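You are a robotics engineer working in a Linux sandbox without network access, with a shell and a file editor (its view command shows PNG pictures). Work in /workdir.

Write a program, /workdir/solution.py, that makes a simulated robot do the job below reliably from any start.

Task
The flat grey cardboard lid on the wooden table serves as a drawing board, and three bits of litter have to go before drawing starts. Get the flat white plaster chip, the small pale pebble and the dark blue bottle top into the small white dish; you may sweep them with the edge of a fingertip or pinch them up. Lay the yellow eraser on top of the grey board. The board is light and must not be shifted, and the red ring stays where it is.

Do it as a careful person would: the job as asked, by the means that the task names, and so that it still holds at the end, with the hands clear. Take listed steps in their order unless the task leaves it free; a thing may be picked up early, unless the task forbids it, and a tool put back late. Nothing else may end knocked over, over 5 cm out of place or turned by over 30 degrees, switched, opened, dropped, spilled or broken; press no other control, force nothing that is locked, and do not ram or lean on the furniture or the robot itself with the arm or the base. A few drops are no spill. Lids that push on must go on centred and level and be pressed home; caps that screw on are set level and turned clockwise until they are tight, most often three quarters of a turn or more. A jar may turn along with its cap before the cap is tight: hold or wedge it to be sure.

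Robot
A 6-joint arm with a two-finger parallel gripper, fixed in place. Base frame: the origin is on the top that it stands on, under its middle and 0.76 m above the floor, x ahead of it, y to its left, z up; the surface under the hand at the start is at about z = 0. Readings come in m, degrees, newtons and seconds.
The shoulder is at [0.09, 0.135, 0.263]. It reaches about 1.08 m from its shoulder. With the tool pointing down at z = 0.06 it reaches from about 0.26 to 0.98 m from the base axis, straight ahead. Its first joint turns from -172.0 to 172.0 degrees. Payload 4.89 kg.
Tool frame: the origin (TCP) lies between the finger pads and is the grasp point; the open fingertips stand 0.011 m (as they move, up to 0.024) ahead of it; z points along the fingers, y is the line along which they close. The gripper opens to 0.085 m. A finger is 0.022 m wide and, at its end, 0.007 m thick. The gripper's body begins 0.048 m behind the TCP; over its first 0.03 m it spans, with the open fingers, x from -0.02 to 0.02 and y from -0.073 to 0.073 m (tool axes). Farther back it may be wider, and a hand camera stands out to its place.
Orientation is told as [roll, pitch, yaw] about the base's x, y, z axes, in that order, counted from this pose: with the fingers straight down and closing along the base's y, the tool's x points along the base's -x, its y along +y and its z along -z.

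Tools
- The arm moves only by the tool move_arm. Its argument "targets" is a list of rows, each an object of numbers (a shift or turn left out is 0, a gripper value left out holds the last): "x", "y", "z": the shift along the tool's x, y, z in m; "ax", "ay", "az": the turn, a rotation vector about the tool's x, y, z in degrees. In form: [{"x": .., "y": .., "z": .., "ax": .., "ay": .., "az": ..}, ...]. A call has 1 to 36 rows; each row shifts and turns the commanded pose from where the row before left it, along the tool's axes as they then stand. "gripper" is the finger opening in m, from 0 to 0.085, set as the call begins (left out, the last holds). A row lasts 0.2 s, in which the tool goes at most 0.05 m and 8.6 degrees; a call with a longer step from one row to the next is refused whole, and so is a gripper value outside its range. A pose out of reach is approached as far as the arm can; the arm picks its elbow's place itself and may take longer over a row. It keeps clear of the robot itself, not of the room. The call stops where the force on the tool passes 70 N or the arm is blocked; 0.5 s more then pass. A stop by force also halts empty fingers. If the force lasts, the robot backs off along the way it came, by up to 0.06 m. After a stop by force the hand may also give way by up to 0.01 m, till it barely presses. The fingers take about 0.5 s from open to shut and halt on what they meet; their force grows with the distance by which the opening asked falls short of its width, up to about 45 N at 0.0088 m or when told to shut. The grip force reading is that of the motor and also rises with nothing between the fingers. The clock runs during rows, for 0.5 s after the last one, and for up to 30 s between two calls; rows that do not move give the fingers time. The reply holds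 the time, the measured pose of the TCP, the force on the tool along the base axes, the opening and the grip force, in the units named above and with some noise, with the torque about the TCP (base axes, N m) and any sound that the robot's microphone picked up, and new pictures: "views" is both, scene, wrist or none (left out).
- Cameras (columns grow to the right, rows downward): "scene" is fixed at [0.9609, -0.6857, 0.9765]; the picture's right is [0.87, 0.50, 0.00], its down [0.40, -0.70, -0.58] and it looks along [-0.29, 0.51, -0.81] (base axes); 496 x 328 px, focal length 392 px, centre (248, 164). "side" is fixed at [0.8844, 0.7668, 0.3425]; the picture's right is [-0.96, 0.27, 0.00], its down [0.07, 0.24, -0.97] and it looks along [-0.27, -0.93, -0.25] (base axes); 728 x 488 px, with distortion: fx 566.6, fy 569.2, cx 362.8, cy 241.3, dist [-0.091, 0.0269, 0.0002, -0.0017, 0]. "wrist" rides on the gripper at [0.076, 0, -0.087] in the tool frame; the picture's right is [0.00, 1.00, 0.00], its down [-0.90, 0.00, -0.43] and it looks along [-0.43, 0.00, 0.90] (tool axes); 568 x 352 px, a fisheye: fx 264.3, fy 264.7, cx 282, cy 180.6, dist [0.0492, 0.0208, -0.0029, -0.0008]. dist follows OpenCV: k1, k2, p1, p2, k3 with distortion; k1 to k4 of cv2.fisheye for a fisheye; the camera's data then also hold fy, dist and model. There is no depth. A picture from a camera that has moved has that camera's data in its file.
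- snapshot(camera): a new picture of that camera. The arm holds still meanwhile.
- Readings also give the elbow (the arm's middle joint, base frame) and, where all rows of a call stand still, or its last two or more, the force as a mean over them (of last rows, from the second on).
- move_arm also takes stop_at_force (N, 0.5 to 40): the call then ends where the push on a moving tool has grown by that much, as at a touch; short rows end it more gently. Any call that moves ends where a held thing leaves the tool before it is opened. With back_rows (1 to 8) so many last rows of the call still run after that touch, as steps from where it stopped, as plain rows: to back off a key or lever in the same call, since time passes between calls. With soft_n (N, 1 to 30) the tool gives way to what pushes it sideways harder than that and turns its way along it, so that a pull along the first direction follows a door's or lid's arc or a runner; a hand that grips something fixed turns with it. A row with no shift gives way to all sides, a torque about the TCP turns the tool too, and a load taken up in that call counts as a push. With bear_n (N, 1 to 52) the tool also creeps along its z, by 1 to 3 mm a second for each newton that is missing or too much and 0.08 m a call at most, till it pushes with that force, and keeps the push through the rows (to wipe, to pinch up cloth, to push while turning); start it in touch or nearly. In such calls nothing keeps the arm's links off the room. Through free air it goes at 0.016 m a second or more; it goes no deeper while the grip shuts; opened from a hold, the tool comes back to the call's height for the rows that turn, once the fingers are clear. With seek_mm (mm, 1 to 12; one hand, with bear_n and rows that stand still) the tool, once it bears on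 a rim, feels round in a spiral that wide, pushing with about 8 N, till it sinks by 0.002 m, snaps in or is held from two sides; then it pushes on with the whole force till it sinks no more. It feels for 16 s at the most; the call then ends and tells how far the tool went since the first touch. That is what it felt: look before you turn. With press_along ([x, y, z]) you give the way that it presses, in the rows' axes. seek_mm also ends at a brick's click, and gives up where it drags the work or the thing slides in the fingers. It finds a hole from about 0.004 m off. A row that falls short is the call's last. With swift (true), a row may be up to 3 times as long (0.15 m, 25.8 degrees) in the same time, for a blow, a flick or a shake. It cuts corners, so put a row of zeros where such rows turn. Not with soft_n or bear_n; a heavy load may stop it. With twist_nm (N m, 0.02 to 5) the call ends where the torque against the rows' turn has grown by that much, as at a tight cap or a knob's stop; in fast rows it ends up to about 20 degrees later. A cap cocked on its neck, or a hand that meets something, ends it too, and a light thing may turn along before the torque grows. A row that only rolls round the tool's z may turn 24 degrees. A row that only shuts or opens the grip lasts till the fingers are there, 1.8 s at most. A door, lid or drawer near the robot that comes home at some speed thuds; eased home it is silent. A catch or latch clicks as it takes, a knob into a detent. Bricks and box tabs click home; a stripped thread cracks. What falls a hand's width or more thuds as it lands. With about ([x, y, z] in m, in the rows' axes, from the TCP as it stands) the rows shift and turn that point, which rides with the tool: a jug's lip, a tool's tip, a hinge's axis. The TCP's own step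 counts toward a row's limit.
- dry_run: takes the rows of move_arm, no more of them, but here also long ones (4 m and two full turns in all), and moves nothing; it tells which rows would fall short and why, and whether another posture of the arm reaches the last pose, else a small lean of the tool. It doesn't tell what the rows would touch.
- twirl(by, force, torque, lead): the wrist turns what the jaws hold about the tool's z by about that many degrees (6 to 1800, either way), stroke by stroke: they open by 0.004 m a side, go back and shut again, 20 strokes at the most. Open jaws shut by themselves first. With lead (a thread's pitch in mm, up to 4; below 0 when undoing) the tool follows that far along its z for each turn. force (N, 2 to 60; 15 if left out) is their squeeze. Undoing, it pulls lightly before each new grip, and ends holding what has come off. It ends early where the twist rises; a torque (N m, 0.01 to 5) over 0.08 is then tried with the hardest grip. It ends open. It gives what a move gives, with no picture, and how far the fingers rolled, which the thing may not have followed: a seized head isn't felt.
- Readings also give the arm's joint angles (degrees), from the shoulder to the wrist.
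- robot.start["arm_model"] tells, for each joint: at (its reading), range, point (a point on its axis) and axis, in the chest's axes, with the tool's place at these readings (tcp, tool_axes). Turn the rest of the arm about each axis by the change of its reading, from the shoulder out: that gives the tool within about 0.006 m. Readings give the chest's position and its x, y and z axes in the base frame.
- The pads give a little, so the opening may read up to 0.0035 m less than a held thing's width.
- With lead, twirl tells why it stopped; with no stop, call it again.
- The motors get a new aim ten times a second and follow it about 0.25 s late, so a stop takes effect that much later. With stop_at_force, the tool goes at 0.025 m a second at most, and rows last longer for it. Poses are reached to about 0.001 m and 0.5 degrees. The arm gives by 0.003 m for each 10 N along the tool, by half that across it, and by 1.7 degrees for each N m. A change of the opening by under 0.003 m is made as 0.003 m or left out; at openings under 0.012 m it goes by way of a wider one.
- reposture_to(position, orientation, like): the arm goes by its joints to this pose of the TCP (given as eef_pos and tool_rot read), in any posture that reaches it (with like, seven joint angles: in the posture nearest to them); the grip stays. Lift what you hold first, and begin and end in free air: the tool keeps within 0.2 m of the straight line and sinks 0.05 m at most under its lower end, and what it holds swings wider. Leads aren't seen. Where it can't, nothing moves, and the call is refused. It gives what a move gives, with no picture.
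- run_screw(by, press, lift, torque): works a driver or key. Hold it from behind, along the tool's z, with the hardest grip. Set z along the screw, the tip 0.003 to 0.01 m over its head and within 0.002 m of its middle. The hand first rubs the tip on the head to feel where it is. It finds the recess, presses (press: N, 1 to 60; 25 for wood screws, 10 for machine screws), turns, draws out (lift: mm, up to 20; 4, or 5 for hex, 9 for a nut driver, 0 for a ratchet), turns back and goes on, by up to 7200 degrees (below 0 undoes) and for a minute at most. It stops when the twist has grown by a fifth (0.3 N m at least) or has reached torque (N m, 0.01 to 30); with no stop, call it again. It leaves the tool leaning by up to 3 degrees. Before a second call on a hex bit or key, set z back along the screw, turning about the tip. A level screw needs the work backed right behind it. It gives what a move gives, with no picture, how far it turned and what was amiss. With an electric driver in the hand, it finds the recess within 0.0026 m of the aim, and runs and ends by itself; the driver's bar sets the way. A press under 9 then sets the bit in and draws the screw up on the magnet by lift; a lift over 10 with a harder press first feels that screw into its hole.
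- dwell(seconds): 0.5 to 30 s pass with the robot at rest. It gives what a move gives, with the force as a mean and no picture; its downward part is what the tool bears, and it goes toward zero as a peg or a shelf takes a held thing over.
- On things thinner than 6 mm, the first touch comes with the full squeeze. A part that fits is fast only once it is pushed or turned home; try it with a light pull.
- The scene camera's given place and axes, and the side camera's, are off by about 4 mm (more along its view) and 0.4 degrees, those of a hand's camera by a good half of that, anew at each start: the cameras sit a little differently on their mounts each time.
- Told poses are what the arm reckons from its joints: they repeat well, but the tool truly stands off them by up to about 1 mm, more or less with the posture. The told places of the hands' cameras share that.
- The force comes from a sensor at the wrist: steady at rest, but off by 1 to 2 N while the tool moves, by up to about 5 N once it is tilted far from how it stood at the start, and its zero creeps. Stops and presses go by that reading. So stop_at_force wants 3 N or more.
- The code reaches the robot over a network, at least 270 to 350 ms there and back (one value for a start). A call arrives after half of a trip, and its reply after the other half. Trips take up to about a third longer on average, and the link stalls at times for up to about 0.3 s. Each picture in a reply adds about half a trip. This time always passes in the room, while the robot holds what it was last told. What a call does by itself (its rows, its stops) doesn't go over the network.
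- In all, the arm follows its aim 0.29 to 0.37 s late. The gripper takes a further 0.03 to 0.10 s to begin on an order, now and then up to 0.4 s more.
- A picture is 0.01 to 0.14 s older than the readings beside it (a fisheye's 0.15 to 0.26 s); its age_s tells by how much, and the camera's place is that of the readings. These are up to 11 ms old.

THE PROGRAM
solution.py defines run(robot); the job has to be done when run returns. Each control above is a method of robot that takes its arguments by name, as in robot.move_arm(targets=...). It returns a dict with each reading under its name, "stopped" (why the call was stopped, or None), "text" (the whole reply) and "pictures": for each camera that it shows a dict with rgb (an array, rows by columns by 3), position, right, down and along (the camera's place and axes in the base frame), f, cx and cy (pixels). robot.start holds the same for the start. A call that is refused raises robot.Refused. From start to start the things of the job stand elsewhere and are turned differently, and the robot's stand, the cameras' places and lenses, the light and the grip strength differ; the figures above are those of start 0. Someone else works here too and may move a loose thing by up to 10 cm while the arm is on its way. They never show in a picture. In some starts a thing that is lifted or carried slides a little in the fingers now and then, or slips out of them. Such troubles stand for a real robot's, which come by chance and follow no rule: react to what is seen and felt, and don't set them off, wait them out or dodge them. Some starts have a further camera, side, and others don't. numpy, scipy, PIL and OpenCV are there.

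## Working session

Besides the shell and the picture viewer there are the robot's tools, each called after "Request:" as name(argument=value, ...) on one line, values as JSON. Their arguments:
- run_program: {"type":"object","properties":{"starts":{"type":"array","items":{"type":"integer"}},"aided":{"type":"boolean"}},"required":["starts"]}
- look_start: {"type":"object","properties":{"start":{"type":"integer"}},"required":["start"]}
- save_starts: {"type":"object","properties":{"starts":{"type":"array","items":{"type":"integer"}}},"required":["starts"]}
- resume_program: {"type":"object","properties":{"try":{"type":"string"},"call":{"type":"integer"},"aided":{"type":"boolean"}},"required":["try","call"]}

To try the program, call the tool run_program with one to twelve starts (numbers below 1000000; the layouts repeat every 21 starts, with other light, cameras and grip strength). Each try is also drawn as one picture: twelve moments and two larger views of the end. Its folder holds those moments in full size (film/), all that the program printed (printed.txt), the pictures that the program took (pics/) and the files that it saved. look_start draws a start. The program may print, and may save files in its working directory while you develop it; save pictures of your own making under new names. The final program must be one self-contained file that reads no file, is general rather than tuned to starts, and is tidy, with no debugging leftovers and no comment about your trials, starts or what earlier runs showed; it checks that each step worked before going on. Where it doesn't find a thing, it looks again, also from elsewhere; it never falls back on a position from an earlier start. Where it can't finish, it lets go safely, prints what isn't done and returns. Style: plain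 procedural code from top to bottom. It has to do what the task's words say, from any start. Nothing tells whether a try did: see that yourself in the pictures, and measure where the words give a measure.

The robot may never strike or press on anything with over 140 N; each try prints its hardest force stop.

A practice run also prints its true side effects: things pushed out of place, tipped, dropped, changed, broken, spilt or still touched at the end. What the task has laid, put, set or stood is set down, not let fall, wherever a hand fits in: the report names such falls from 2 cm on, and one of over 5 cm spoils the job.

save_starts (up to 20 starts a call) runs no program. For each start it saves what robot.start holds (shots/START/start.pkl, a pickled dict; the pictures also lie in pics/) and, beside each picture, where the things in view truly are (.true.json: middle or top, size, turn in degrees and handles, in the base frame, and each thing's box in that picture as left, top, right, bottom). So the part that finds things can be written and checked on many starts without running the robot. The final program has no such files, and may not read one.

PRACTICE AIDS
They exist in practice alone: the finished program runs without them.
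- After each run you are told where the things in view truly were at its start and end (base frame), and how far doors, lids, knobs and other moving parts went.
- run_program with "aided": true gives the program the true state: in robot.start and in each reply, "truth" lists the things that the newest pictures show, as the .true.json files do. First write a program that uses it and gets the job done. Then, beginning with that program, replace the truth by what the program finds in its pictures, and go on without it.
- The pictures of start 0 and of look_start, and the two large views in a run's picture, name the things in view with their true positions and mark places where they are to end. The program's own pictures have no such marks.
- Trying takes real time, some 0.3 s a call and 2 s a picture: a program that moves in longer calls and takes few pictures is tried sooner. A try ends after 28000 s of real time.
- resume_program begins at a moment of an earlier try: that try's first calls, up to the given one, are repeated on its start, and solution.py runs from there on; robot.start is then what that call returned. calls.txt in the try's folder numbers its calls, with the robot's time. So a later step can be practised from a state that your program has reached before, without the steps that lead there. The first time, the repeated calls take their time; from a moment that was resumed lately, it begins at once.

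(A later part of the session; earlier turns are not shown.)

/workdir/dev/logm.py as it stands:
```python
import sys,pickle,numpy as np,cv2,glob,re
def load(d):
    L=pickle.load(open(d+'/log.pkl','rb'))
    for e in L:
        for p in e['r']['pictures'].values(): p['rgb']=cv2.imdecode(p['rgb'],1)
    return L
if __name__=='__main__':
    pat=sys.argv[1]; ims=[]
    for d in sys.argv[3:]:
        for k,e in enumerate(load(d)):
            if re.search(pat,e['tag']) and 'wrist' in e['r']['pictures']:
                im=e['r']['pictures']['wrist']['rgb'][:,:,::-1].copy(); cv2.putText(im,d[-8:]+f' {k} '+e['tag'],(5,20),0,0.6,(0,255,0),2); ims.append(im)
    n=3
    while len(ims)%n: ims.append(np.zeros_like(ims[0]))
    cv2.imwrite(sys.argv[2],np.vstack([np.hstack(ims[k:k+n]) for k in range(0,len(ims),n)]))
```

View /workdir/dev/m1.png

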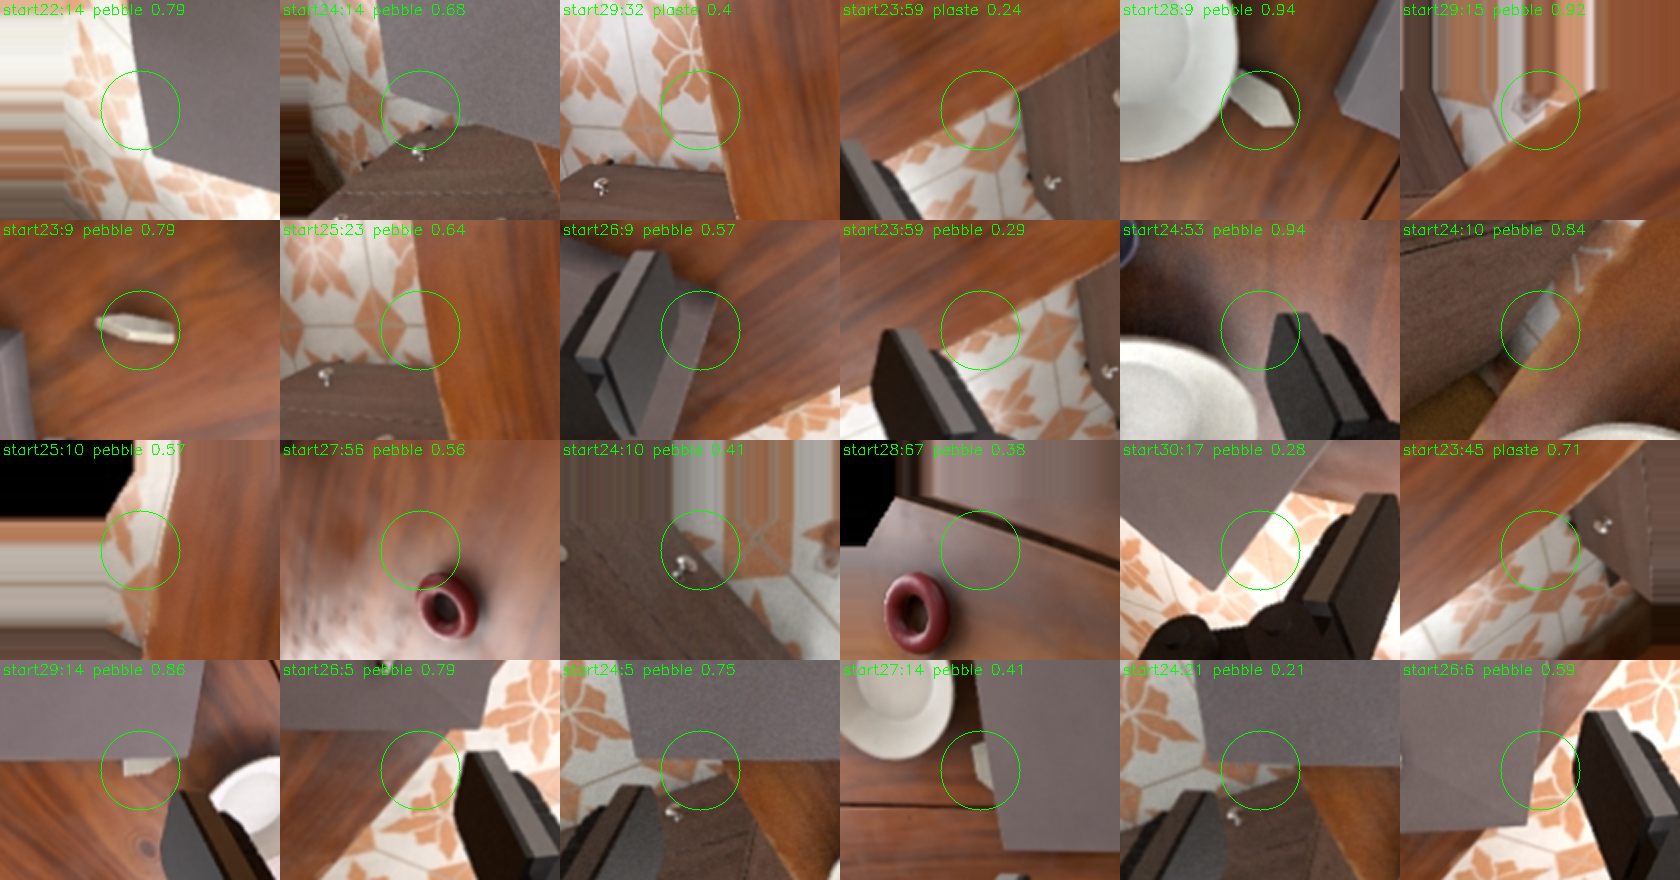

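```bash
cd /workdir && cat dev/prog.py
```

```text
"""Pinch three bits of litter off the drawing board into the dish, then lay the eraser on the board.

The scene camera tells roughly where things are, the wrist camera fixes each place just before the
hand goes there, and every height is felt by a light touch. Lengths are in metres, angles in degrees.
"""
import cv2
import numpy as np
from scipy.spatial.transform import Rotation

CHIP, PEBBLE, CAP, ERASER = 'plaster chip', 'pebble', 'bottle top', 'eraser'
BOARD, DISH, RING = 'board', 'dish', 'ring'
LITTER = (CHIP, PEBBLE, CAP)

# Length, width and height of the things.
SIZE = {CHIP: (0.039, 0.019, 0.005), PEBBLE: (0.030, 0.016, 0.011), CAP: (0.028, 0.028, 0.011),
        ERASER: (0.035, 0.018, 0.010), RING: (0.038, 0.038, 0.010),
        BOARD: (0.275, 0.220, 0.028), DISH: (0.110, 0.110, 0.024)}
BOARD_TOP, DISH_RIM, DISH_RADIUS = SIZE[BOARD][2], SIZE[DISH][2], SIZE[DISH][0] / 2
DISH_FLOOR, DISH_FLOOR_RADIUS = 0.008, 0.030

# How far over a thing's underside the fingertips take it.
GRIP_HEIGHT = {CHIP: 0.0012, PEBBLE: 0.0025, CAP: 0.004, ERASER: 0.002}

# Places on the dish's floor that leave room for the fingers: distance and bearing from its middle, and yaw.
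DISH_PLACES = {CHIP: (0.013, -90, 0), PEBBLE: (0.016, 47, 63), CAP: (0.018, 142, -33)}

# The hand is steered by its pinch point, where the shut fingertips end.
PINCH = 0.0243
FINGERS_DOWN = np.diag([-1.0, 1.0, -1.0])
OPEN, SQUEEZE, FINGER_WIDTH, FINGER_THICKNESS = 0.085, 0.005, 0.022, 0.007
TOUCH_FORCE = 3

# Heights of the pinch point, and how far the hand goes in one row.
CARRY_HEIGHT, HOVER_HEIGHT, DISH_VIEW_HEIGHT, NEAR_VIEW_HEIGHT, WIDE_VIEW_HEIGHT = 0.047, 0.055, 0.08, 0.13, 0.22
FREE_STEP, CARRY_STEP, SLOW_STEP, TURN_STEP, MOST_ROWS = 0.04, 0.025, 0.008, 7.0, 36

# The arm: first axis, shoulder height, sideways offset, wrist links, and the stretch it is held to.
FIRST_AXIS, SHOULDER_HEIGHT, ARM_OFFSET = np.array([0.06, 0.0]), 0.263, 0.133
WRIST_LINK, HAND_LINK, STRETCH = 0.0997, 0.242 + PINCH, 0.805
NEAREST, FARTHEST = 0.26, 1.06

ROUNDS, ATTEMPTS = 2, 6
CHIP_LEAST, PEBBLE_LEAST = 0.033, 0.065


# ---------------------------------------------------------------- geometry

def unit(angle):
    return np.array([np.cos(np.radians(angle)), np.sin(np.radians(angle))])


def wrap(angle, about=0.0, period=180.0):
    return about + (angle - about + period / 2) % period - period / 2


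def outward(xy):
    """The direction from the arm's first axis to a place."""
    return np.degrees(np.arctan2(xy[1] - FIRST_AXIS[1], xy[0] - FIRST_AXIS[0]))


def distance(a, b):
    return float(np.hypot(a[0] - b[0], a[1] - b[1]))


def shape(kind, centre=(0.0, 0.0), angle=0.0, **more):
    """A thing's outline seen from above, with its length along the angle."""
    return {'kind': kind, 'centre': np.array(centre[:2], float), 'angle': float(angle), 'ground': 0.0,
            'length': SIZE[kind][0], 'width': SIZE[kind][1], **more}


def outside(thing, points):
    """How far points lie outside a thing's outline; negative inside."""
    corner = 0.0 if thing['kind'] in (BOARD, ERASER) else thing['width'] / 2
    offset = np.asarray(points)[..., :2] - thing['centre']
    along = np.abs(offset @ unit(thing['angle'])) - thing['length'] / 2 + corner
    across = np.abs(offset @ unit(thing['angle'] + 90)) - thing['width'] / 2 + corner
    beyond = np.hypot(np.maximum(along, 0), np.maximum(across, 0))
    return beyond + np.minimum(np.maximum(along, across), 0) - corner


def square_grid(half, cell):
    steps = np.arange(-round(half / cell), round(half / cell) + 1) * cell
    return np.stack(np.meshgrid(steps, steps), -1)


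def finger_points(yaw, opening):
    """The fingertips' footprint around the pinch point."""
    return np.array([along * unit(yaw) + side * (opening / 2 + depth) * unit(yaw + 90)
                     for along in np.linspace(-FINGER_WIDTH / 2, FINGER_WIDTH / 2, 5)
                     for side in (-1, 1) for depth in (0, FINGER_THICKNESS)])


def tip_length(opening):
    """How far the fingertips stand ahead of the TCP; they swing forward as they close."""
    return np.sqrt(0.0575 ** 2 - (opening / 2 - 0.0055) ** 2) - 0.033


def tool_pose(reading):
    turn = Rotation.from_euler('xyz', reading['tool_rot'], degrees=True)
    return np.array(reading['eef_pos']), turn.as_matrix() @ FINGERS_DOWN


def pose_for(point, yaw):
    """TCP and tool axes for a pinch point: fingers down, leaning outward only as much as the reach needs."""
    plane = np.sqrt(max(distance(point, FIRST_AXIS) ** 2 - ARM_OFFSET ** 2, 0.0))
    for lean in np.radians(np.arange(0, 30, 0.5)):
        out = plane - HAND_LINK * np.sin(lean) - WRIST_LINK * np.cos(lean)
        up = point[2] + HAND_LINK * np.cos(lean) - WRIST_LINK * np.sin(lean) - SHOULDER_HEIGHT
        if np.hypot(out, up) < STRETCH:
            break
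    hinge = unit(outward(point) - np.degrees(np.arctan2(ARM_OFFSET, plane)) - 90)
    turn = Rotation.from_rotvec(lean * np.array([*hinge, 0])) * Rotation.from_euler('z', yaw, degrees=True)
    axes = turn.as_matrix() @ FINGERS_DOWN
    return point - PINCH * axes[:, 2], axes


# ---------------------------------------------------------------- pictures

def project(picture, points):
    """Pixel columns and rows of base-frame points; -1 for points behind the camera."""
    offset = points - picture['position']
    x, y, z = (offset @ picture[axis] for axis in ('right', 'down', 'along'))
    if picture.get('model') == 'fisheye':
        radius = np.hypot(x, y) + 1e-9
        angle = np.arctan2(radius, z)
        scale = angle * np.polyval([*picture['dist'][::-1], 1], angle ** 2) / radius
    else:
        scale = 1 / np.maximum(z, 1e-6)
    column = picture['cx'] - 0.5 + picture['f'] * x * scale
    row = picture['cy'] - 0.5 + picture.get('fy', picture['f']) * y * scale
    return np.where(z > 0.01, np.stack([column, row]), -1).astype(np.float32)


def at_height(picture, xy, z_from, z_to):
    """Where the line of sight through a point at one height meets another height."""
    eye = picture['position']
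    return eye[:2] + (xy - eye[:2]) * (eye[2] - z_to) / (eye[2] - z_from)


def clear_pixels(picture, reading):
    """Mask of the wrist camera's pixels that show neither the hand, its load nor the lens's dark corners."""
    rows, columns = np.indices(picture['rgb'].shape[:2])
    clear = (np.hypot(columns - picture['cx'], rows - picture['cy']) < 1.15 * picture['f']).astype(np.uint8)
    position, axes = tool_pose(reading)
    inner, tip = reading['grip_width'] / 2 - 0.004, tip_length(reading['grip_width']) + 0.003
    parts = [(0.022, -0.075, 0.075, -0.065, -0.045)]
    if reading['grip_width'] < OPEN / 2:
        parts.append((0.022, -inner - 0.004, inner + 0.004, -0.045, tip))
    for side in (-1, 1):
        parts.append((0.014, side * inner, side * (inner + 0.018), tip - 0.045, tip))
        parts.append((0.022, side * inner, side * 0.080, -0.065, tip - 0.036))
    for x, y0, y1, z0, z1 in parts:
        box = np.stack(np.meshgrid([-x, x], np.linspace(y0, y1, 5), [z0, z1]), -1).reshape(-1, 3)
        pixels = project(picture, position + box @ axes.T).T
        cv2.fillConvexPoly(clear, cv2.convexHull(pixels.astype(np.int32)), 0)
    return clear


def picture_of(reading, camera, mount_error=(0.0, 0.0, 0.0)):
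    """A reading's picture with the mask of its usable pixels, and with the wrist camera's place corrected."""
    picture = dict(reading['pictures'][camera])
    picture['clear'] = np.ones(picture['rgb'].shape[:2], np.uint8)
    if camera == 'wrist':
        picture['position'] = picture['position'] - tool_pose(reading)[1] @ mount_error
        picture['clear'] = clear_pixels(picture, reading)
    return picture


def top_view(picture, centre, half, z, cell):
    """The picture redrawn as a map of the level plane at height z.

    'light' is the logarithm of green; 'red' and 'blue' are those of red and of blue over green."""
    xy = square_grid(half, cell) + centre[:2]
    columns, rows = project(picture, np.dstack([xy, np.full(xy.shape[:2], z)]))
    rgb = cv2.GaussianBlur(picture['rgb'].astype(np.float32), (0, 0), 0.7)
    rgb = cv2.remap(rgb, columns, rows, cv2.INTER_LINEAR, borderMode=cv2.BORDER_REPLICATE)
    red, green, blue = np.log(rgb + 4).transpose(2, 0, 1)
    seen = cv2.remap(picture['clear'], columns, rows, cv2.INTER_NEAREST) > 0
    return {'xy': xy, 'cell': cell, 'seen': seen, 'light': green, 'red': red - green, 'blue': blue - green}


def slide(values, kernel):
    return cv2.filter2D(values.astype(np.float32), -1, kernel.astype(np.float32), borderType=cv2.BORDER_CONSTANT)


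def share_seen(view, stencil):
    return slide(view['seen'], stencil / stencil.sum())


def mean_under(view, values, stencil):
    """Mean of the seen values under a stencil laid on each cell."""
    return slide(values * view['seen'], stencil / stencil.sum()) / np.maximum(share_seen(view, stencil), 0.05)


def mean_of(values, mask):
    return float(values[mask].mean()) if mask.any() else 0.0


def spread_under(view, values, stencil):
    return np.sqrt(np.maximum(mean_under(view, values ** 2, stencil) - mean_under(view, values, stencil) ** 2, 0))


def edge_directions(view, values):
    """Which way the values rise at each cell, as a vector whose length nears 1 at a clear edge."""
    smooth = cv2.GaussianBlur(values, (0, 0), max(0.0015 / view['cell'], 0.7))
    slope_y, slope_x = np.gradient(smooth, view['cell'])
    strength = np.hypot(slope_x, slope_y) + 10
    return slope_x / strength, slope_y / strength


def morph(view, values, operation, diameter):
    size = 2 * max(round(diameter / view['cell'] / 2), 1) + 1
    values = values.astype(np.uint8) if values.dtype == bool else values
    return cv2.morphologyEx(values, operation, cv2.getStructuringElement(cv2.MORPH_ELLIPSE, (size, size)))


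def best_matches(view, kind, scores, angles, least):
    """Up to three separate peaks of the score maps (one map for each angle), best first."""
    best, which, found = np.max(scores, 0), np.argmax(scores, 0), []
    while best.max() > least and len(found) < 3:
        cell = np.unravel_index(best.argmax(), best.shape)
        found.append(shape(kind, view['xy'][cell], angles[which[cell]], score=float(best[cell])))
        best[np.linalg.norm(view['xy'] - view['xy'][cell], axis=-1) < SIZE[kind][1]] = -1
    return found


def is_wood(view):
    return view['red'] > np.clip(0.2 + 0.2 * (view['light'] - 4.7), 0.18, 0.35)


def is_grey(view):
    return np.exp(-((view['red'] - 0.11) / 0.14) ** 4 - (view['blue'] / 0.1) ** 4
                  - ((view['light'] - 4.55) / 0.65) ** 4)


# ---------------------------------------------------------------- finding things in a picture

def match_board(picture, centre, half, cell, angles, least):
    view = top_view(picture, centre, half, BOARD_TOP, cell)
    grey, points, scores = is_grey(view), square_grid(0.18, cell), []
    edges = [edge_directions(view, values) for values in (view['light'], 2 * view['red'])]
    for angle in angles:
        gap = outside(shape(BOARD, angle=angle), points)
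        outline = 0
        for normal, size in zip((unit(angle), unit(angle + 90)), SIZE[BOARD]):
            crossing = np.max([np.abs(x * normal[0] + y * normal[1]) for x, y in edges], 0)
            sides = (np.abs(gap) < cell) & (np.abs(points @ normal) > size / 2 - cell)
            outline += mean_under(view, crossing, sides) / 2
        face = mean_under(view, grey, gap < 0) * np.minimum(share_seen(view, gap < 0) / 0.7, 1)
        scores.append(face * outline / (1 + (spread_under(view, view['red'], gap < -0.012) / 0.05) ** 2))
    return best_matches(view, BOARD, scores, angles, least)


def find_boards(picture, centre, half):
    """Even grey rectangles of the board's size."""
    found = []
    for rough in match_board(picture, centre, half + 0.15, 0.008, np.arange(0, 180, 6), 0.1):
        found += match_board(picture, rough['centre'], 0.22, 0.003, rough['angle'] + np.arange(-6, 7, 1.5), 0.28)[:1]
    return found


def find_dishes(picture, centre, half):
    """Even white discs of the dish's size with a round rim."""
    cell = max(half / 250, 0.001)
    view = top_view(picture, centre, half + DISH_RADIUS, DISH_RIM, cell)
    rise_x, rise_y = edge_directions(view, view['light'] - 2 * view['red'])
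    strength = np.hypot(rise_x, rise_y) * view['seen']
    points = square_grid(DISH_RADIUS + 0.006, cell)
    radius = np.linalg.norm(points, axis=-1)
    # Tripled angles reward only those edges that face the middle closely.
    rising, inward = 3 * np.arctan2(rise_y, rise_x), 3 * np.arctan2(-points[..., 1], -points[..., 0])
    roundness = []
    for size in DISH_RADIUS * np.array([0.96, 1.0, 1.04]):
        rim = np.exp(-((radius - size) / cell) ** 2)
        facing = sum(slide(strength * wave(rising), rim * wave(inward)) for wave in (np.cos, np.sin))
        roundness.append(facing / rim.sum() / np.maximum(share_seen(view, rim), 0.7))
    wall = (radius > DISH_FLOOR_RADIUS + 0.004) & (radius < DISH_RADIUS - 0.008)
    white = (np.abs(view['red'] - 0.1) < 0.18) & (np.abs(view['blue'] + 0.13) < 0.17) & (view['light'] > 4.4)
    whiteness = mean_under(view, white, wall) ** 2 / (1 + (spread_under(view, view['red'], wall) / 0.1) ** 2)
    return best_matches(view, DISH, [np.max(roundness, 0) * whiteness], [0], 0.35)


def patches(view, mask, least_area):
    """The convex outlines of a mask's patches, each as a mask."""
    hulls = map(cv2.convexHull, cv2.findContours(mask, cv2.RETR_EXTERNAL, cv2.CHAIN_APPROX_SIMPLE)[0])
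    return [cv2.fillConvexPoly(np.zeros_like(mask), hull, 1) for hull in hulls
            if least_area < cv2.contourArea(hull) * view['cell'] ** 2 < 0.002]


def coloured_patches(view):
    """Patches in the colours of the small things, as pairs of kind and mask."""
    light, red, blue = view['light'], view['red'], view['blue']
    raised = morph(view, light + blue / 2, cv2.MORPH_TOPHAT, 0.03) > 0.3
    pale = raised & (red < 0.3) & (blue < 0.02) & (blue > -0.45) & (light > 4.5)
    pale = morph(view, pale & view['seen'], cv2.MORPH_OPEN, 0.002)
    found = []
    for body in patches(view, pale, 0.00035):
        core = morph(view, body, cv2.MORPH_ERODE, 0.005) > 0
        if core.any() and light[core].std() < 0.1:
            found.append((CHIP, body))
            pale[body > 0] = 0
    yellow = np.clip(40 * (light - 2.5 * red - blue), 0, 255).astype(np.uint8)
    usual = cv2.medianBlur(yellow, 2 * round(0.035 / view['cell']) + 1)
    masks = {PEBBLE: pale > 0,
             CAP: (blue > 0.03 + 0.4 * np.maximum(red, 0.1)) & (light < 4.9),
             ERASER: (yellow > usual + 22.0) & (blue < -0.55) & (red < 0.55),
             RING: (red > 0.5) & (red + blue > 0.4)}
    for kind, mask in masks.items():
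        mask = morph(view, morph(view, mask & view['seen'], cv2.MORPH_OPEN, 0.002), cv2.MORPH_CLOSE, 0.007)
        found += [(kind, body) for body in patches(view, mask, 0.00012)]
    return found


def size_fit(picture, thing):
< truncated lines 316-469 >
...(job, xy, CARRY_HEIGHT, yaw, CARRY_STEP)
    if not job['load']:
        if hand_place(job)[0][2] < HOVER_HEIGHT - 0.003:
            move_upright(job, HOVER_HEIGHT)
        move(job, xy, z, yaw, FREE_STEP, gripper=OPEN)
    return photograph(job, 'wrist')


def look_at_dish(job, dish, turn=0):
    yaw = outward(dish['centre']) + turn
    return look_from(job, dish['centre'] + 0.03 * unit(yaw), DISH_VIEW_HEIGHT, yaw)


def handy_yaw(job, xy, angle):
    """Of the two yaws along an angle, the one that keeps the wrist near the middle of its range."""
    point, yaw = hand_place(job)
    return wrap(angle, outward(xy) + np.clip(yaw - outward(point), -20, 20))


def look_at(job, thing, closely):
    kind, centre = thing['kind'], thing['centre']
    if kind == DISH:
        return look_at_dish(job, thing)
    if kind == BOARD:
        return look_from(job, centre, WIDE_VIEW_HEIGHT, handy_yaw(job, centre, thing['angle'] + 90))
    yaw = outward(centre) if kind == CAP else handy_yaw(job, centre, thing['angle'])
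    return look_from(job, centre, max(thing['ground'] + 0.04, HOVER_HEIGHT) if closely else NEAR_VIEW_HEIGHT, yaw)


def small_things(job, picture, centre, half):
    """The small things in a picture, but none at places where the fingers have come up empty time and again."""
    things = find_small_things(picture, centre, half, job['known'][BOARD], job['known'][DISH])
    return [thing for thing in things if len(misses_at(job, thing)) < 3]


def misses_at(job, thing):
    """The yaws of the failed grasps at a thing's place."""
    return [yaw for centre, yaw in job['misses'] if distance(centre, thing['centre']) < 0.012]


def sightings(job, kind, picture, centre, half):
    """Where a picture shows a thing of this kind within reach; clear ones near the centre come first."""
    if kind in (BOARD, DISH):
        found = (find_boards if kind == BOARD else find_dishes)(picture, centre, half)
    else:
        found = [thing for thing in small_things(job, picture, centre, half) if thing['kind'] == kind]
    found = [thing for thing in found if NEAREST < np.hypot(*thing['centre']) < FARTHEST]
    return sorted(found, key=lambda thing: -thing['score'] / (1 + distance(thing['centre'], centre) / (2 * half)))


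def close_in(job, guess):
    """Go over a guessed place till a look from there confirms the one before; the thing, or None."""
    kind = guess['kind']
    large = kind in (BOARD, DISH)
    for look in range(5):
        picture = look_at(job, guess, closely=look > 0)
        found = sightings(job, kind, picture, guess['centre'], 0.08 if look and not large else 0.17)
        if not found:
            return None
        offset, guess = distance(found[0]['centre'], guess['centre']), found[0]
        if offset < 0.03 if large else look > 0 and offset < 0.006:
            job['known'][kind], job['picture'] = guess, picture
            return guess
    return None


def search(job, kind):
    """Look round from several places, and go only to what two viewpoints show at the same spot."""
    places = [job['known'][name]['centre'] for name in dict.fromkeys((kind, BOARD, DISH)) if name in job['known']]
    half, seen, tried = 0.25 if kind in LITTER else 0.6, [], []
    for place in places + [job['home']]:
        for turn in (0, 90, -45, None):
            picture = (photograph(job, 'scene') if turn is None
                       else look_from(job, place, WIDE_VIEW_HEIGHT, outward(place) + turn))
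            for guess in sightings(job, kind, picture, place, half):
                spot, eye = guess['centre'], picture['position']
                agreed = any(distance(spot, other) < 0.035 and distance(eye, its_eye) > 0.03 for other, its_eye in seen)
                seen.append((spot, eye))
                if agreed and all(distance(spot, other) > 0.03 for other in tried):
                    tried.append(spot)
                    if close_in(job, guess):
                        return job['known'][kind]
    return None


def look_where_known(job, kind):
    return close_in(job, job['known'][kind]) if kind in job['known'] else None


def find(job, kind):
    return look_where_known(job, kind) or search(job, kind)


def survey(job):
    """First guesses for the dish, the board and the eraser from the scene camera."""
    picture = picture_of(job['reading'], 'scene')
    middle = at_height(picture, (picture['position'] + picture['along'])[:2],
                       picture['position'][2] + picture['along'][2], 0.0)
    for kind in (DISH, BOARD, ERASER):
        if kind != ERASER or {DISH, BOARD} <= set(job['known']):
            found = sightings(job, kind, picture, middle, 0.6)
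            if found:
                job['known'][kind] = max(found, key=lambda thing: thing['score'])


def calibrate_wrist_camera(job):
    """The dish stays put while the hand turns, so any turning of its seen place is the camera's mount error."""
    equations, places = [], []
    for turn in (-70, 70, 0):
        picture = look_at_dish(job, job['known'][DISH], turn)
        for dish in sightings(job, DISH, picture, job['known'][DISH]['centre'], 0.1)[:1]:
            equations.append(np.hstack([np.eye(2), tool_pose(job['reading'])[1][:2, :2]]))
            places.append(dish['centre'])
    if len(places) == 3:
        solution, misfit, _, _ = np.linalg.lstsq(np.vstack(equations), np.concatenate(places), rcond=None)
        if np.sqrt(misfit[0]) < 0.002 and np.hypot(*solution[2:]) < 0.01:
            job['mount_error'][:2] += solution[2:]


def look_over_board(job):
    """The small things on the board by name, with their places noted; None if the board isn't found."""
    board = find(job, BOARD)
    if not board:
        return None
    things = sorted(small_things(job, job['picture'], board['centre'], 0.2), key=lambda thing: thing['score'])
    lying = {thing['kind']: thing for thing in things if thing['ground'] == BOARD_TOP}
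    job['known'].update(lying)
    return lying


def look_into_dish(job, wanted):
    """The names of the litter in the dish; further looks are taken while a wanted bit doesn't show."""
    dish = find(job, DISH)
    if not dish:
        return set()
    contents = set(dish_contents(job['picture'], dish))
    for turn in (90, -90):
        if not contents >= set(wanted):
            picture = look_at_dish(job, dish, turn)
            for again in sightings(job, DISH, picture, dish['centre'], 0.1)[:1]:
                contents |= set(dish_contents(picture, again))
    return contents


# ---------------------------------------------------------------- taking and setting down

def plan_grasp(job, thing):
    """Pinch point, yaw, opening and width of the best grasp that keeps the fingers off all else."""
    others = [other for other in small_things(job, job['picture'], thing['centre'], 0.1)
              if distance(other['centre'], thing['centre']) > 0.012]
    if thing['ground'] == 0:
        others += [job['known'][BOARD], job['known'][DISH]]
    length, width, height = SIZE[thing['kind']]
    if thing['kind'] != CAP:
        ways = [(thing['angle'] + turn, length if turn == 90 else width + length * np.sin(np.radians(abs(turn))) / 2,
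                 abs(turn) / 15000) for turn in (0, -20, 20, 90)]
    elif thing['width'] < 0.65 * thing['length']:
        ways = [(thing['angle'], height, 0.0), (thing['angle'] + 90, length, 0.006)]
    else:
        ways = [(outward(thing['centre']) + turn, width, abs(turn) / 90000) for turn in range(-75, 91, 15)]
    plans = []
    for angle, span, cost in ways:
        yaw = handy_yaw(job, thing['centre'], angle)
        cost += 0.004 * sum(abs(wrap(yaw - missed)) < 10 for missed in misses_at(job, thing))
        for play in (0.022, 0.015, 0.008):
            for shift in (0, -0.006, 0.006):
                centre = thing['centre'] + shift * unit(yaw)
                fingers = centre + finger_points(yaw, span + play)
                room = min([play / 2] + [outside(other, fingers).min() for other in others])
                plans.append((room + 3 * min(room, 0.002) - cost - abs(shift) / 2, centre, yaw, span + play, span))
    return max(plans, key=lambda plan: plan[0])[1:]


def pick_up(job, thing):
    """Feel for the surface on both sides of a thing, pinch it gently and lift it; True if it is then held."""
    kind, ground = thing['kind'], thing['ground']
    centre, yaw, opening, width = plan_grasp(job, thing)
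    move(job, centre, hand_place(job)[0][2], yaw, SLOW_STEP, gripper=float(opening))
    touched = feel_down(job, centre, yaw, ground)
    surface = fingertip_height(job, opening)
    if touched and surface < ground + max(SIZE[kind][2] / 2, 0.003):
        rise = surface + GRIP_HEIGHT[kind] - min(surface, fingertip_height(job, width))
        move(job, centre, hand_place(job)[0][2] + rise, yaw, SLOW_STEP)
        for squeezed in np.arange(width - SQUEEZE, 0.003, -SQUEEZE):
            set_fingers(job, squeezed)
            if is_gripping(job):
                if job['reading']['grip_width'] < squeezed + SQUEEZE / 2:
                    set_fingers(job, squeezed - 0.003)
                job['load'] = thing
                break
    move_upright(job, CARRY_HEIGHT)
    if not job['load']:
        job['misses'].append((thing['centre'], yaw))
    return bool(job['load'])


def release(job):
    """Ease off the touch, open the fingers a little and draw them up."""
    point, yaw = hand_place(job)
    move_upright(job, point[2] + 0.002)
    if job['load']:
        job['known'][job['load']['kind']] = shape(job['load']['kind'], point, yaw)
        job['load'] = None
    set_fingers(job, job['reading']['grip_width'] + 0.005)
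    move_upright(job, max(point[2] + 0.02, HOVER_HEIGHT))


def set_down(job, spot, yaw, ground):
    """Lower the load at a spot, and let go only if it is felt to rest at about the right height."""
    move(job, spot, CARRY_HEIGHT, yaw, CARRY_STEP)
    if job['load']:
        touched = feel_down(job, spot, yaw, ground)
        if touched and -0.002 < hand_place(job)[0][2] - ground < 0.015:
            release(job)
        else:
            move_upright(job, CARRY_HEIGHT)


def put_back(job):
    """Set a load that can't be delivered down where it came from."""
    if job['load']:
        spot, yaw = job['load']['centre'], outward(job['load']['centre'])
        move(job, spot, CARRY_HEIGHT, yaw, CARRY_STEP)
        if job['load'] and not feel_down(job, spot, yaw, BOARD_TOP):
            feel_down(job, spot, yaw, 0.0)
        release(job)


def spot_in_dish(job, dish):
    """The load's place and yaw in the dish, with the whole arrangement turned to miss what lies there."""
    kind, contents = job['load']['kind'], dish_contents(job['picture'], dish).values()
    radius, bearing, angle = DISH_PLACES[kind]
    plans = []
    for turn in range(-180, 180, 10):
        ahead = outward(dish['centre']) + turn
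        spot, yaw = dish['centre'] + radius * unit(ahead + bearing), ahead + angle
        points = spot + np.vstack([np.linspace(-0.5, 0.5, 5)[:, None] * SIZE[kind][0] * unit(yaw),
                                   finger_points(yaw, job['reading']['grip_width'])])
        overlap = sum(np.maximum(-outside(other, points), 0).mean() * SIZE[other['kind']][2] for other in contents)
        plans.append((overlap + 2e-8 * abs(turn), spot, handy_yaw(job, spot, yaw)))
    return min(plans, key=lambda plan: plan[0])[1:]


def put_in_dish(job):
    for _ in range(3):
        dish = job['load'] and find(job, DISH)
        if dish and job['load']:
            set_down(job, *spot_in_dish(job, dish), DISH_FLOOR)
    put_back(job)


def put_on_board(job, lying):
    """Set the load down as near to the board's middle as the things lying there allow."""
    spots = job['known'][BOARD]['centre'] + square_grid(0.05, 0.025).reshape(-1, 2)
    spot = max(spots, key=lambda spot: min([0.05] + [distance(spot, other['centre']) for other in lying.values()])
               - 0.1 * distance(spot, job['known'][BOARD]['centre']))
    set_down(job, spot, outward(spot), BOARD_TOP)
    put_back(job)


# ---------------------------------------------------------------- the job

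def clear_away(job, kind):
    """Get one bit of litter into the dish, till it is seen there."""
    for _ in range(ATTEMPTS):
        thing = look_where_known(job, kind)
        if not thing:
            if kind in look_into_dish(job, [kind]):
                return
            look_over_board(job)
            thing = find(job, kind)
        if not thing:
            return
        if not pick_up(job, thing):
            look_over_board(job)
            continue
        put_in_dish(job)
        if distance(job['known'][kind]['centre'], job['known'][DISH]['centre']) < DISH_FLOOR_RADIUS:
            if kind in look_into_dish(job, [kind]):
                return


def is_laid(job, lying):
    return ERASER in lying and outside(job['known'][BOARD], lying[ERASER]['centre']) < -0.025


def lay_eraser(job):
    """Get the eraser onto the board, till it is seen there."""
    for _ in range(ATTEMPTS):
        lying = look_over_board(job)
        if lying is None or is_laid(job, lying):
            return
        eraser = find(job, ERASER)
        if not eraser:
            return
        if pick_up(job, eraser):
            put_on_board(job, lying)


def inspect(job):
    """The things that are not seen to be where they belong."""
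    in_dish = look_into_dish(job, LITTER)
    lying = look_over_board(job) or {}
    undone = [kind for kind in LITTER if kind not in in_dish or (kind in lying and close_in(job, lying[kind]))]
    return undone if is_laid(job, lying) else [*undone, ERASER]


def do_job(job):
    """Work through the steps and return what remains undone."""
    undone = [*LITTER, ERASER]
    survey(job)
    if not find(job, DISH):
        print('The dish was not found.')
        return undone
    calibrate_wrist_camera(job)
    if look_over_board(job) is None:
        print('The board was not found.')
        return undone
    for _ in range(ROUNDS):
        for kind in undone:
            if kind == ERASER:
                lay_eraser(job)
            else:
                clear_away(job, kind)
        undone = inspect(job)
        if not undone:
            break
    return undone


def run(robot):
    job = {'robot': robot, 'reading': robot.start, 'home': np.array(robot.start['eef_pos'][:2]),
           'mount_error': np.zeros(3), 'opening': OPEN, 'load': None, 'known': {}, 'misses': [], 'picture': None}
    try:
        undone = do_job(job)
    except robot.Refused as refusal:
        print(f'The robot refused a call, so the job is not checked and may be unfinished: {refusal}')
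        undone = None
    put_back(job)
    move_upright(job, WIDE_VIEW_HEIGHT, FREE_STEP)
    for kind in undone or []:
        print(f"Not done: the {kind} is not seen {'on the board' if kind == ERASER else 'in the dish'}.")
    if undone == []:
        print('Done: the litter is in the dish and the eraser lies on the board.')
```

```bash
cd /workdir && cat dev/harness.py dev/build.sh dev/lm.py; ls runs | tail -20
```

```text
# ================= development harness =================
import pickle as _pickle, builtins as _b, traceback as _tb, time as _time
_H = {'log': [], 'T': {}, 'r': None, 'job': None, 'stack': [], 'n': 0, 'faults': FAULTS, 'used': set()}
def _dbg(*a):
    with open('dbg.txt', 'a') as f: _b.print(f"{_H['r']['time']:6.1f} #{_H['n']}", '  ' * len(_H['stack']), *a, file=f)
def _fmt(v):
    if isinstance(v, dict) and 'kind' in v:
        n = {BOARD: 'shoe box lid', DISH: 'trinket dish', RING: 'curtain ring'}.get(v['kind'], v['kind']); t = _H['T'].get(n)
        e = '' if not t else f" err {np.round(1000 * (v['centre'] - t['centre'][:2]), 1)} {wrap(v['angle'] - t['yaw'] - (0 if v['kind'] == BOARD else 90)):.0f}deg"
        return f"<{v['kind']} {np.round(v['centre'], 3)} a{v['angle']:.0f} g{v['ground']} {1000*v['length']:.0f}x{1000*v['width']:.0f} s{v.get('score', 0):.3f}{e}>"
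    if isinstance(v, dict) and 'robot' in v: return ''
    if isinstance(v, dict) and 'rgb' in v: return 'pic'
    if isinstance(v, dict): return _fmt(list(v.values()))
    if isinstance(v, (list, tuple)): return '[' + ' '.join(map(_fmt, v)) + ']'
    if isinstance(v, (np.ndarray, float, np.floating)): return str(np.round(v, 4))
    return str(v)
def _trace(name, enter=True):
    f = globals()[name]
    def g(*a, **k):
        if a and isinstance(a[0], dict) and 'robot' in a[0]: _H['job'] = a[0]
        if enter: _dbg(name, ' '.join(map(_fmt, a)))
        _H['stack'].append(name + (' ' + (a[1] if isinstance(a[1], str) else a[1].get('kind', '')) if len(a) > 1 and isinstance(a[1], (str, dict)) else ''))
        try: out = f(*a, **k)
        finally: _H['stack'].pop()
        if out is not None or not enter: _dbg(name, '->', _fmt(out))
        if name == 'calibrate_wrist_camera': _dbg('mount', _fmt(a[0]['mount_error']))
        return out
    globals()[name] = g
for _n in 'survey calibrate_wrist_camera close_in search look_over_board look_into_dish pick_up put_in_dish put_on_board set_down release clear_away lay_eraser inspect'.split(): _trace(_n)
for _n in 'sightings dish_contents plan_grasp spot_in_dish feel_down fingertip_height'.split(): _trace(_n, False)
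class _Spy:
    def __init__(s, robot):
        s.robot = robot; s.Refused = robot.Refused; s.start = s.note(robot.start)
    def note(s, r):
        for t in r.get('truth') or []:
            old = _H['T'].get(t['name'])
            if old and distance(old['centre'], t['centre']) > 0.004: _dbg('TRUTH', t['name'], old['centre'], '->', t['centre'], 'tilt', t.get('tilt'))
            _H['T'][t['name']] = t
        if 'eef_pos' in r: _H['r'] = r
        if r.get('pictures'):
            rr = {k: v for k, v in {**_H['r'], **r}.items() if k != 'pictures'}
            rr['pictures'] = {c: {**p, 'rgb': cv2.imencode('.png', p['rgb'])[1]} for c, p in r['pictures'].items()}
            _H['log'].append(dict(tag='/'.join(_H['stack']), r=rr, T=dict(_H['T']), n=_H['n'], mount=None if not _H['job'] else _H['job']['mount_error'].copy()))
        return {k: v for k, v in r.items() if k != 'truth'}
    def move_arm(s, **k):
        job = _H['job']
        if job and job['load'] and len(k['targets']) > 5 and 'stop_at_force' not in k:
            kind = job['load']['kind']
            if kind in _H['faults'] and kind not in _H['used'] and 'put' in ' '.join(_H['stack']):
                _H['used'].add(kind); n = max(1, int(len(k['targets']) * _H['faults'][kind])); _H['n'] += 2
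                s.note(s.robot.move_arm(targets=k['targets'][:n]))
                r = s.note(s.robot.move_arm(targets=k['targets'][n:n + 2] or [{}], gripper=min(job['opening'] + 0.012, 0.085)))
                _dbg('INJECTED DROP', kind); r['grip_width'] = job['opening']; r['stopped'] = 'injected'
                return r
        _H['n'] += 1; r = s.note(s.robot.move_arm(**k))
        _dbg('.', len(k['targets']), {a: _fmt(b) for a, b in k.items() if a != 'targets'} or '', r['eef_pos'], r['tool_rot'], 'F', r['wrist_force'], 'w', r['grip_width'], r['gripper_force'], (r['stopped'] or '')[:60], r.get('sound', '') or '')
        return r
    def snapshot(s, **k):
        _H['n'] += 1; return s.note(s.robot.snapshot(**k))
_run = run
def run(robot):
    try: _run(_Spy(robot))
    except Exception:
        _tb.print_exc(); raise
    finally:
        _pickle.dump(_H['log'], open('log.pkl', 'wb')); _b.print('t', _H['r']['time'], 'calls', _H['n'], 'cpu', round(_time.process_time()))
#!/bin/bash
# usage: build.sh 'FAULTS dict'  -> solution.py with the harness
cd /workdir; { cat dev/prog.py; echo "FAULTS = ${1:-{\}}"; cat dev/harness.py; } > solution.py; python3 -c "import solution"
import sys,re; sys.path.insert(0,'/workdir/dev')
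from logm import load
import numpy as np,cv2
ims=[]
for spec in sys.argv[1:]:
    d,ns=spec.split(':'); L=load('/workdir/runs/'+d)
    for n in map(int,ns.split(',')):
        e=min(L,key=lambda e:abs(e['n']-n))
        for c,p in e['r']['pictures'].items():
            im=cv2.resize(p['rgb'][:,:,::-1].copy(),(568,352)); cv2.putText(im,f"{d[4:]} #{e['n']} {e['tag'][-40:]}",(40,20),0,0.55,(0,255,0),2); ims.append(im)
while len(ims)%3: ims.append(ims[0]*0)
cv2.imwrite('/workdir/dev/m1.png',np.vstack([np.hstack(ims[k:k+3]) for k in range(0,len(ims),3)]))
011_start14
011_start15
011_start6
011_start7
011_start8
011_start9
012_start16
012_start17
012_start18
012_start20
013_start21
013_start22
013_start23
013_start24
013_start25
013_start26
013_start27
013_start28
013_start29
013_start30
```

```bash
cd /workdir && sed -n 310,475p dev/prog.py
```

```text
        found += [(kind, body) for body in patches(view, mask, 0.00012)]
    return found


def size_fit(picture, thing):
    """How well a patch has its kind's size, from 0 to 1; blur makes far things look larger."""
    blur = 3 * np.linalg.norm(picture['position'] - [*thing['centre'], 0]) / picture['f']
    seen, true = np.array([thing['length'], thing['width']]), np.array(SIZE[thing['kind']][:2])
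    return np.exp(-np.sum((np.log(seen / np.clip(seen, true, true + blur)) / (0.45, 0.7)) ** 2))


def find_small_things(picture, centre, half, board, dish):
    """Small things with the height that they lie at, and a score for their size and surroundings."""
    plane = 0.005
    view = top_view(picture, centre, half, plane, max(half / 400, 0.0007))
    over_board = outside(board, at_height(picture, view['xy'], plane, BOARD_TOP + 0.005))
    over_dish = outside(dish, at_height(picture, view['xy'], plane, DISH_RIM))
    over_table = (over_board > 0.005) & (over_dish > 0.005)
    wood, grey, paleness, things = is_wood(view), is_grey(view), view['light'] + view['blue'] / 2, []
    for kind, body in coloured_patches(view):
        gap = cv2.distanceTransform(1 - body, cv2.DIST_L2, 3) * view['cell']
        around = (gap > 0.004) & (gap < 0.03) & view['seen']
        if over_board[body > 0].mean() < 0:
            ground, backing = BOARD_TOP, mean_of(np.maximum(grey, wood & (over_board > 0)), around & (gap < 0.015))
        elif over_dish[body > 0].mean() < 0:
            ground, backing = DISH_FLOOR, float(kind == ERASER)
        else:
            off_board_side = outside(board, view['xy'][body > 0]).mean() > 0.002
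            ground, backing = 0.0, off_board_side * mean_of(wood, around & over_table) ** 3
        if kind in (CHIP, PEBBLE):
            darker = paleness < np.percentile(paleness[body > 0], 95) - 0.15
            backing *= mean_of(darker, around & (gap < 0.01) & (over_dish > 0.005)) ** 4
        points = at_height(picture, view['xy'][body > 0], plane, ground + 0.005)
        long_axis = np.linalg.eigh(np.cov(points.T))[1][:, 1]
        angle = np.degrees(np.arctan2(long_axis[1], long_axis[0]))
        thing = shape(kind, points.mean(0), angle, ground=ground,
                      length=np.ptp(points @ unit(angle)), width=np.ptp(points @ unit(angle + 90)))
        thing['score'] = backing * size_fit(picture, thing)
        if backing > 0.5 and thing['score'] > 0.2:
            things.append(thing)
    return things


def dish_contents(picture, dish):
    """The litter in the dish by name: the bottle top is dark, the chip creamier than the dish, the pebble speckled."""
    plane, cell = DISH_FLOOR + 0.006, 0.001
    view = top_view(picture, dish['centre'], DISH_RADIUS + 0.01, plane, cell)
    view['seen'] &= outside(dish, at_height(picture, view['xy'], plane, DISH_RIM)) < -0.004
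    if not view['seen'].any():
        return {}
    light = view['light'] - np.median(view['light'][view['seen']])
    tint = np.median(view['blue'][view['seen']]) - view['blue']
    points, angles, contents = square_grid(0.024, cell), np.arange(0, 180, 15), {}

    dark_blue = morph(view, (tint < -0.08) & (light < -0.4) & view['seen'], cv2.MORPH_CLOSE, 0.007)
    for body in sorted(patches(view, dark_blue, 0.0002), key=np.sum)[-1:]:
        contents[CAP] = shape(CAP, view['xy'][body > 0].mean(0))
        view['seen'] &= morph(view, body, cv2.MORPH_DILATE, 0.005) == 0

    creamy, scores = np.clip(tint, -0.04, 0.07) + 0.15 * light, []
    for angle in angles:
        gap, across = outside(shape(CHIP, angle=angle), points), points @ unit(angle + 90)
        flanks = [mean_under(view, creamy, (gap > 0) & (gap < 0.004) & (side * across > 0)) for side in (-1, 1)]
        even = (spread_under(view, light, gap < -0.004) < 0.1) & (share_seen(view, gap < -0.003) > 0.7)
        scores.append((mean_under(view, creamy, gap < -0.003) - np.max(flanks, 0)) * even)
    for chip in best_matches(view, CHIP, scores, angles, CHIP_LEAST)[:1]:
        contents[CHIP] = chip
        view['seen'] &= outside(chip, view['xy']) > 0.001

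    speckle = np.minimum(np.abs(light - cv2.GaussianBlur(light, (0, 0), 0.002 / cell)), 0.15) * view['seen']
    bodies = [outside(shape(PEBBLE, angle=angle), points) < -0.002 for angle in angles]
    scores = [slide(speckle, body / body.sum()) for body in bodies]
    for pebble in best_matches(view, PEBBLE, scores, angles, PEBBLE_LEAST)[:1]:
        contents[PEBBLE] = pebble
    return contents


# ---------------------------------------------------------------- moving the hand

def hand_place(job):
    """The pinch point and the hand's yaw, as last read."""
    position, axes = tool_pose(job['reading'])
    _, _, z, w = Rotation.from_matrix(axes @ FINGERS_DOWN).as_quat()
    return position + PINCH * axes[:, 2], wrap(2 * np.degrees(np.arctan2(z, w)), outward(position), 360)


def fingertip_height(job, opening):
    """The height of the lowest fingertip corner, with the hand where it is and the fingers at an opening."""
    position, axes = tool_pose(job['reading'])
    slant = np.abs(axes[2, :2]) @ (FINGER_WIDTH / 2, opening / 2 + FINGER_THICKNESS)
    return position[2] + tip_length(opening) * axes[2, 2] - slant


def rows_to(job, point, yaw, step):
    """Rows that take the pinch point along a line, bent outward where that would come close to the base."""
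    position, axes = tool_pose(job['reading'])
    start, start_yaw = hand_place(job)
    berth = min(0.35, np.hypot(*start[:2]), np.hypot(*point[:2]))
    count = int(max(np.linalg.norm(point - start) / step, abs(yaw - start_yaw) / TURN_STEP)) + 1
    rows = []
    for share in np.arange(1, count + 1) / count:
        via = start + share * (point - start)
        via[:2] *= max(berth / np.hypot(*via[:2]), 1)
        next_position, next_axes = pose_for(via, start_yaw + share * (yaw - start_yaw))
        shift, turn = next_position - position, Rotation.from_matrix(axes.T @ next_axes).as_rotvec(degrees=True)
        parts = int(max(np.linalg.norm(shift) / 0.049, np.linalg.norm(turn) / 8.5)) + 1
        for _ in range(parts):
            values = np.concatenate([axes.T @ shift, turn]) / parts
            rows.append(dict(zip(('x', 'y', 'z', 'ax', 'ay', 'az'), values.tolist())))
            axes = axes @ Rotation.from_rotvec(turn / parts, degrees=True).as_matrix()
        position = next_position
    return rows


def move(job, xy, z, yaw, step, **options):
    """Move the pinch point; False if the move was stopped. A load lost on the way is noted where it fell."""
    rows = rows_to(job, np.array([*xy, z]), yaw, step)
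    for first in range(0, len(rows), MOST_ROWS):
        job['reading'] = job['robot'].move_arm(targets=rows[first:first + MOST_ROWS], **options)
        if job['load'] and not is_gripping(job):
            print(f"The {job['load']['kind']} slipped out of the fingers.")
            job['known'][job['load']['kind']] = shape(job['load']['kind'], *hand_place(job))
            job['load'] = None
        if job['reading']['stopped']:
            return False
    return True


def move_upright(job, z, step=SLOW_STEP, **options):
    point, yaw = hand_place(job)
    return move(job, point[:2], z, yaw, step, **options)


def feel_down(job, xy, yaw, ground):
    """Sink toward a surface till the hand or its load touches something; False if nothing is there."""
    return not (move(job, xy, ground + 0.018, yaw, 0.005, stop_at_force=TOUCH_FORCE)
                and move(job, xy, ground - 0.006, yaw, 0.001, stop_at_force=TOUCH_FORCE))


def set_fingers(job, opening):
    job['opening'] = float(np.clip(opening, 0, OPEN))
    job['reading'] = job['robot'].move_arm(targets=[{}], gripper=job['opening'])


def is_gripping(job):
    return job['reading']['grip_width'] > job['opening'] + 0.0012


# ---------------------------------------------------------------- looking

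def photograph(job, camera):
    pictures = job['robot'].snapshot(camera=camera)['pictures']
    return picture_of({**job['reading'], 'pictures': pictures}, camera, job['mount_error'])


def look_from(job, xy, z, yaw):
    """A wrist picture from over a place. A load is kept low; an empty hand opens to clear the view."""
    if job['load']:
        move(job, xy, CARRY_HEIGHT, yaw, CARRY_STEP)
    if not job['load']:
        if hand_place(job)[0][2] < HOVER_HEIGHT - 0.003:
            move_upright(job, HOVER_HEIGHT)
        move(job, xy, z, yaw, FREE_STEP, gripper=OPEN)
    return photograph(job, 'wrist')
```

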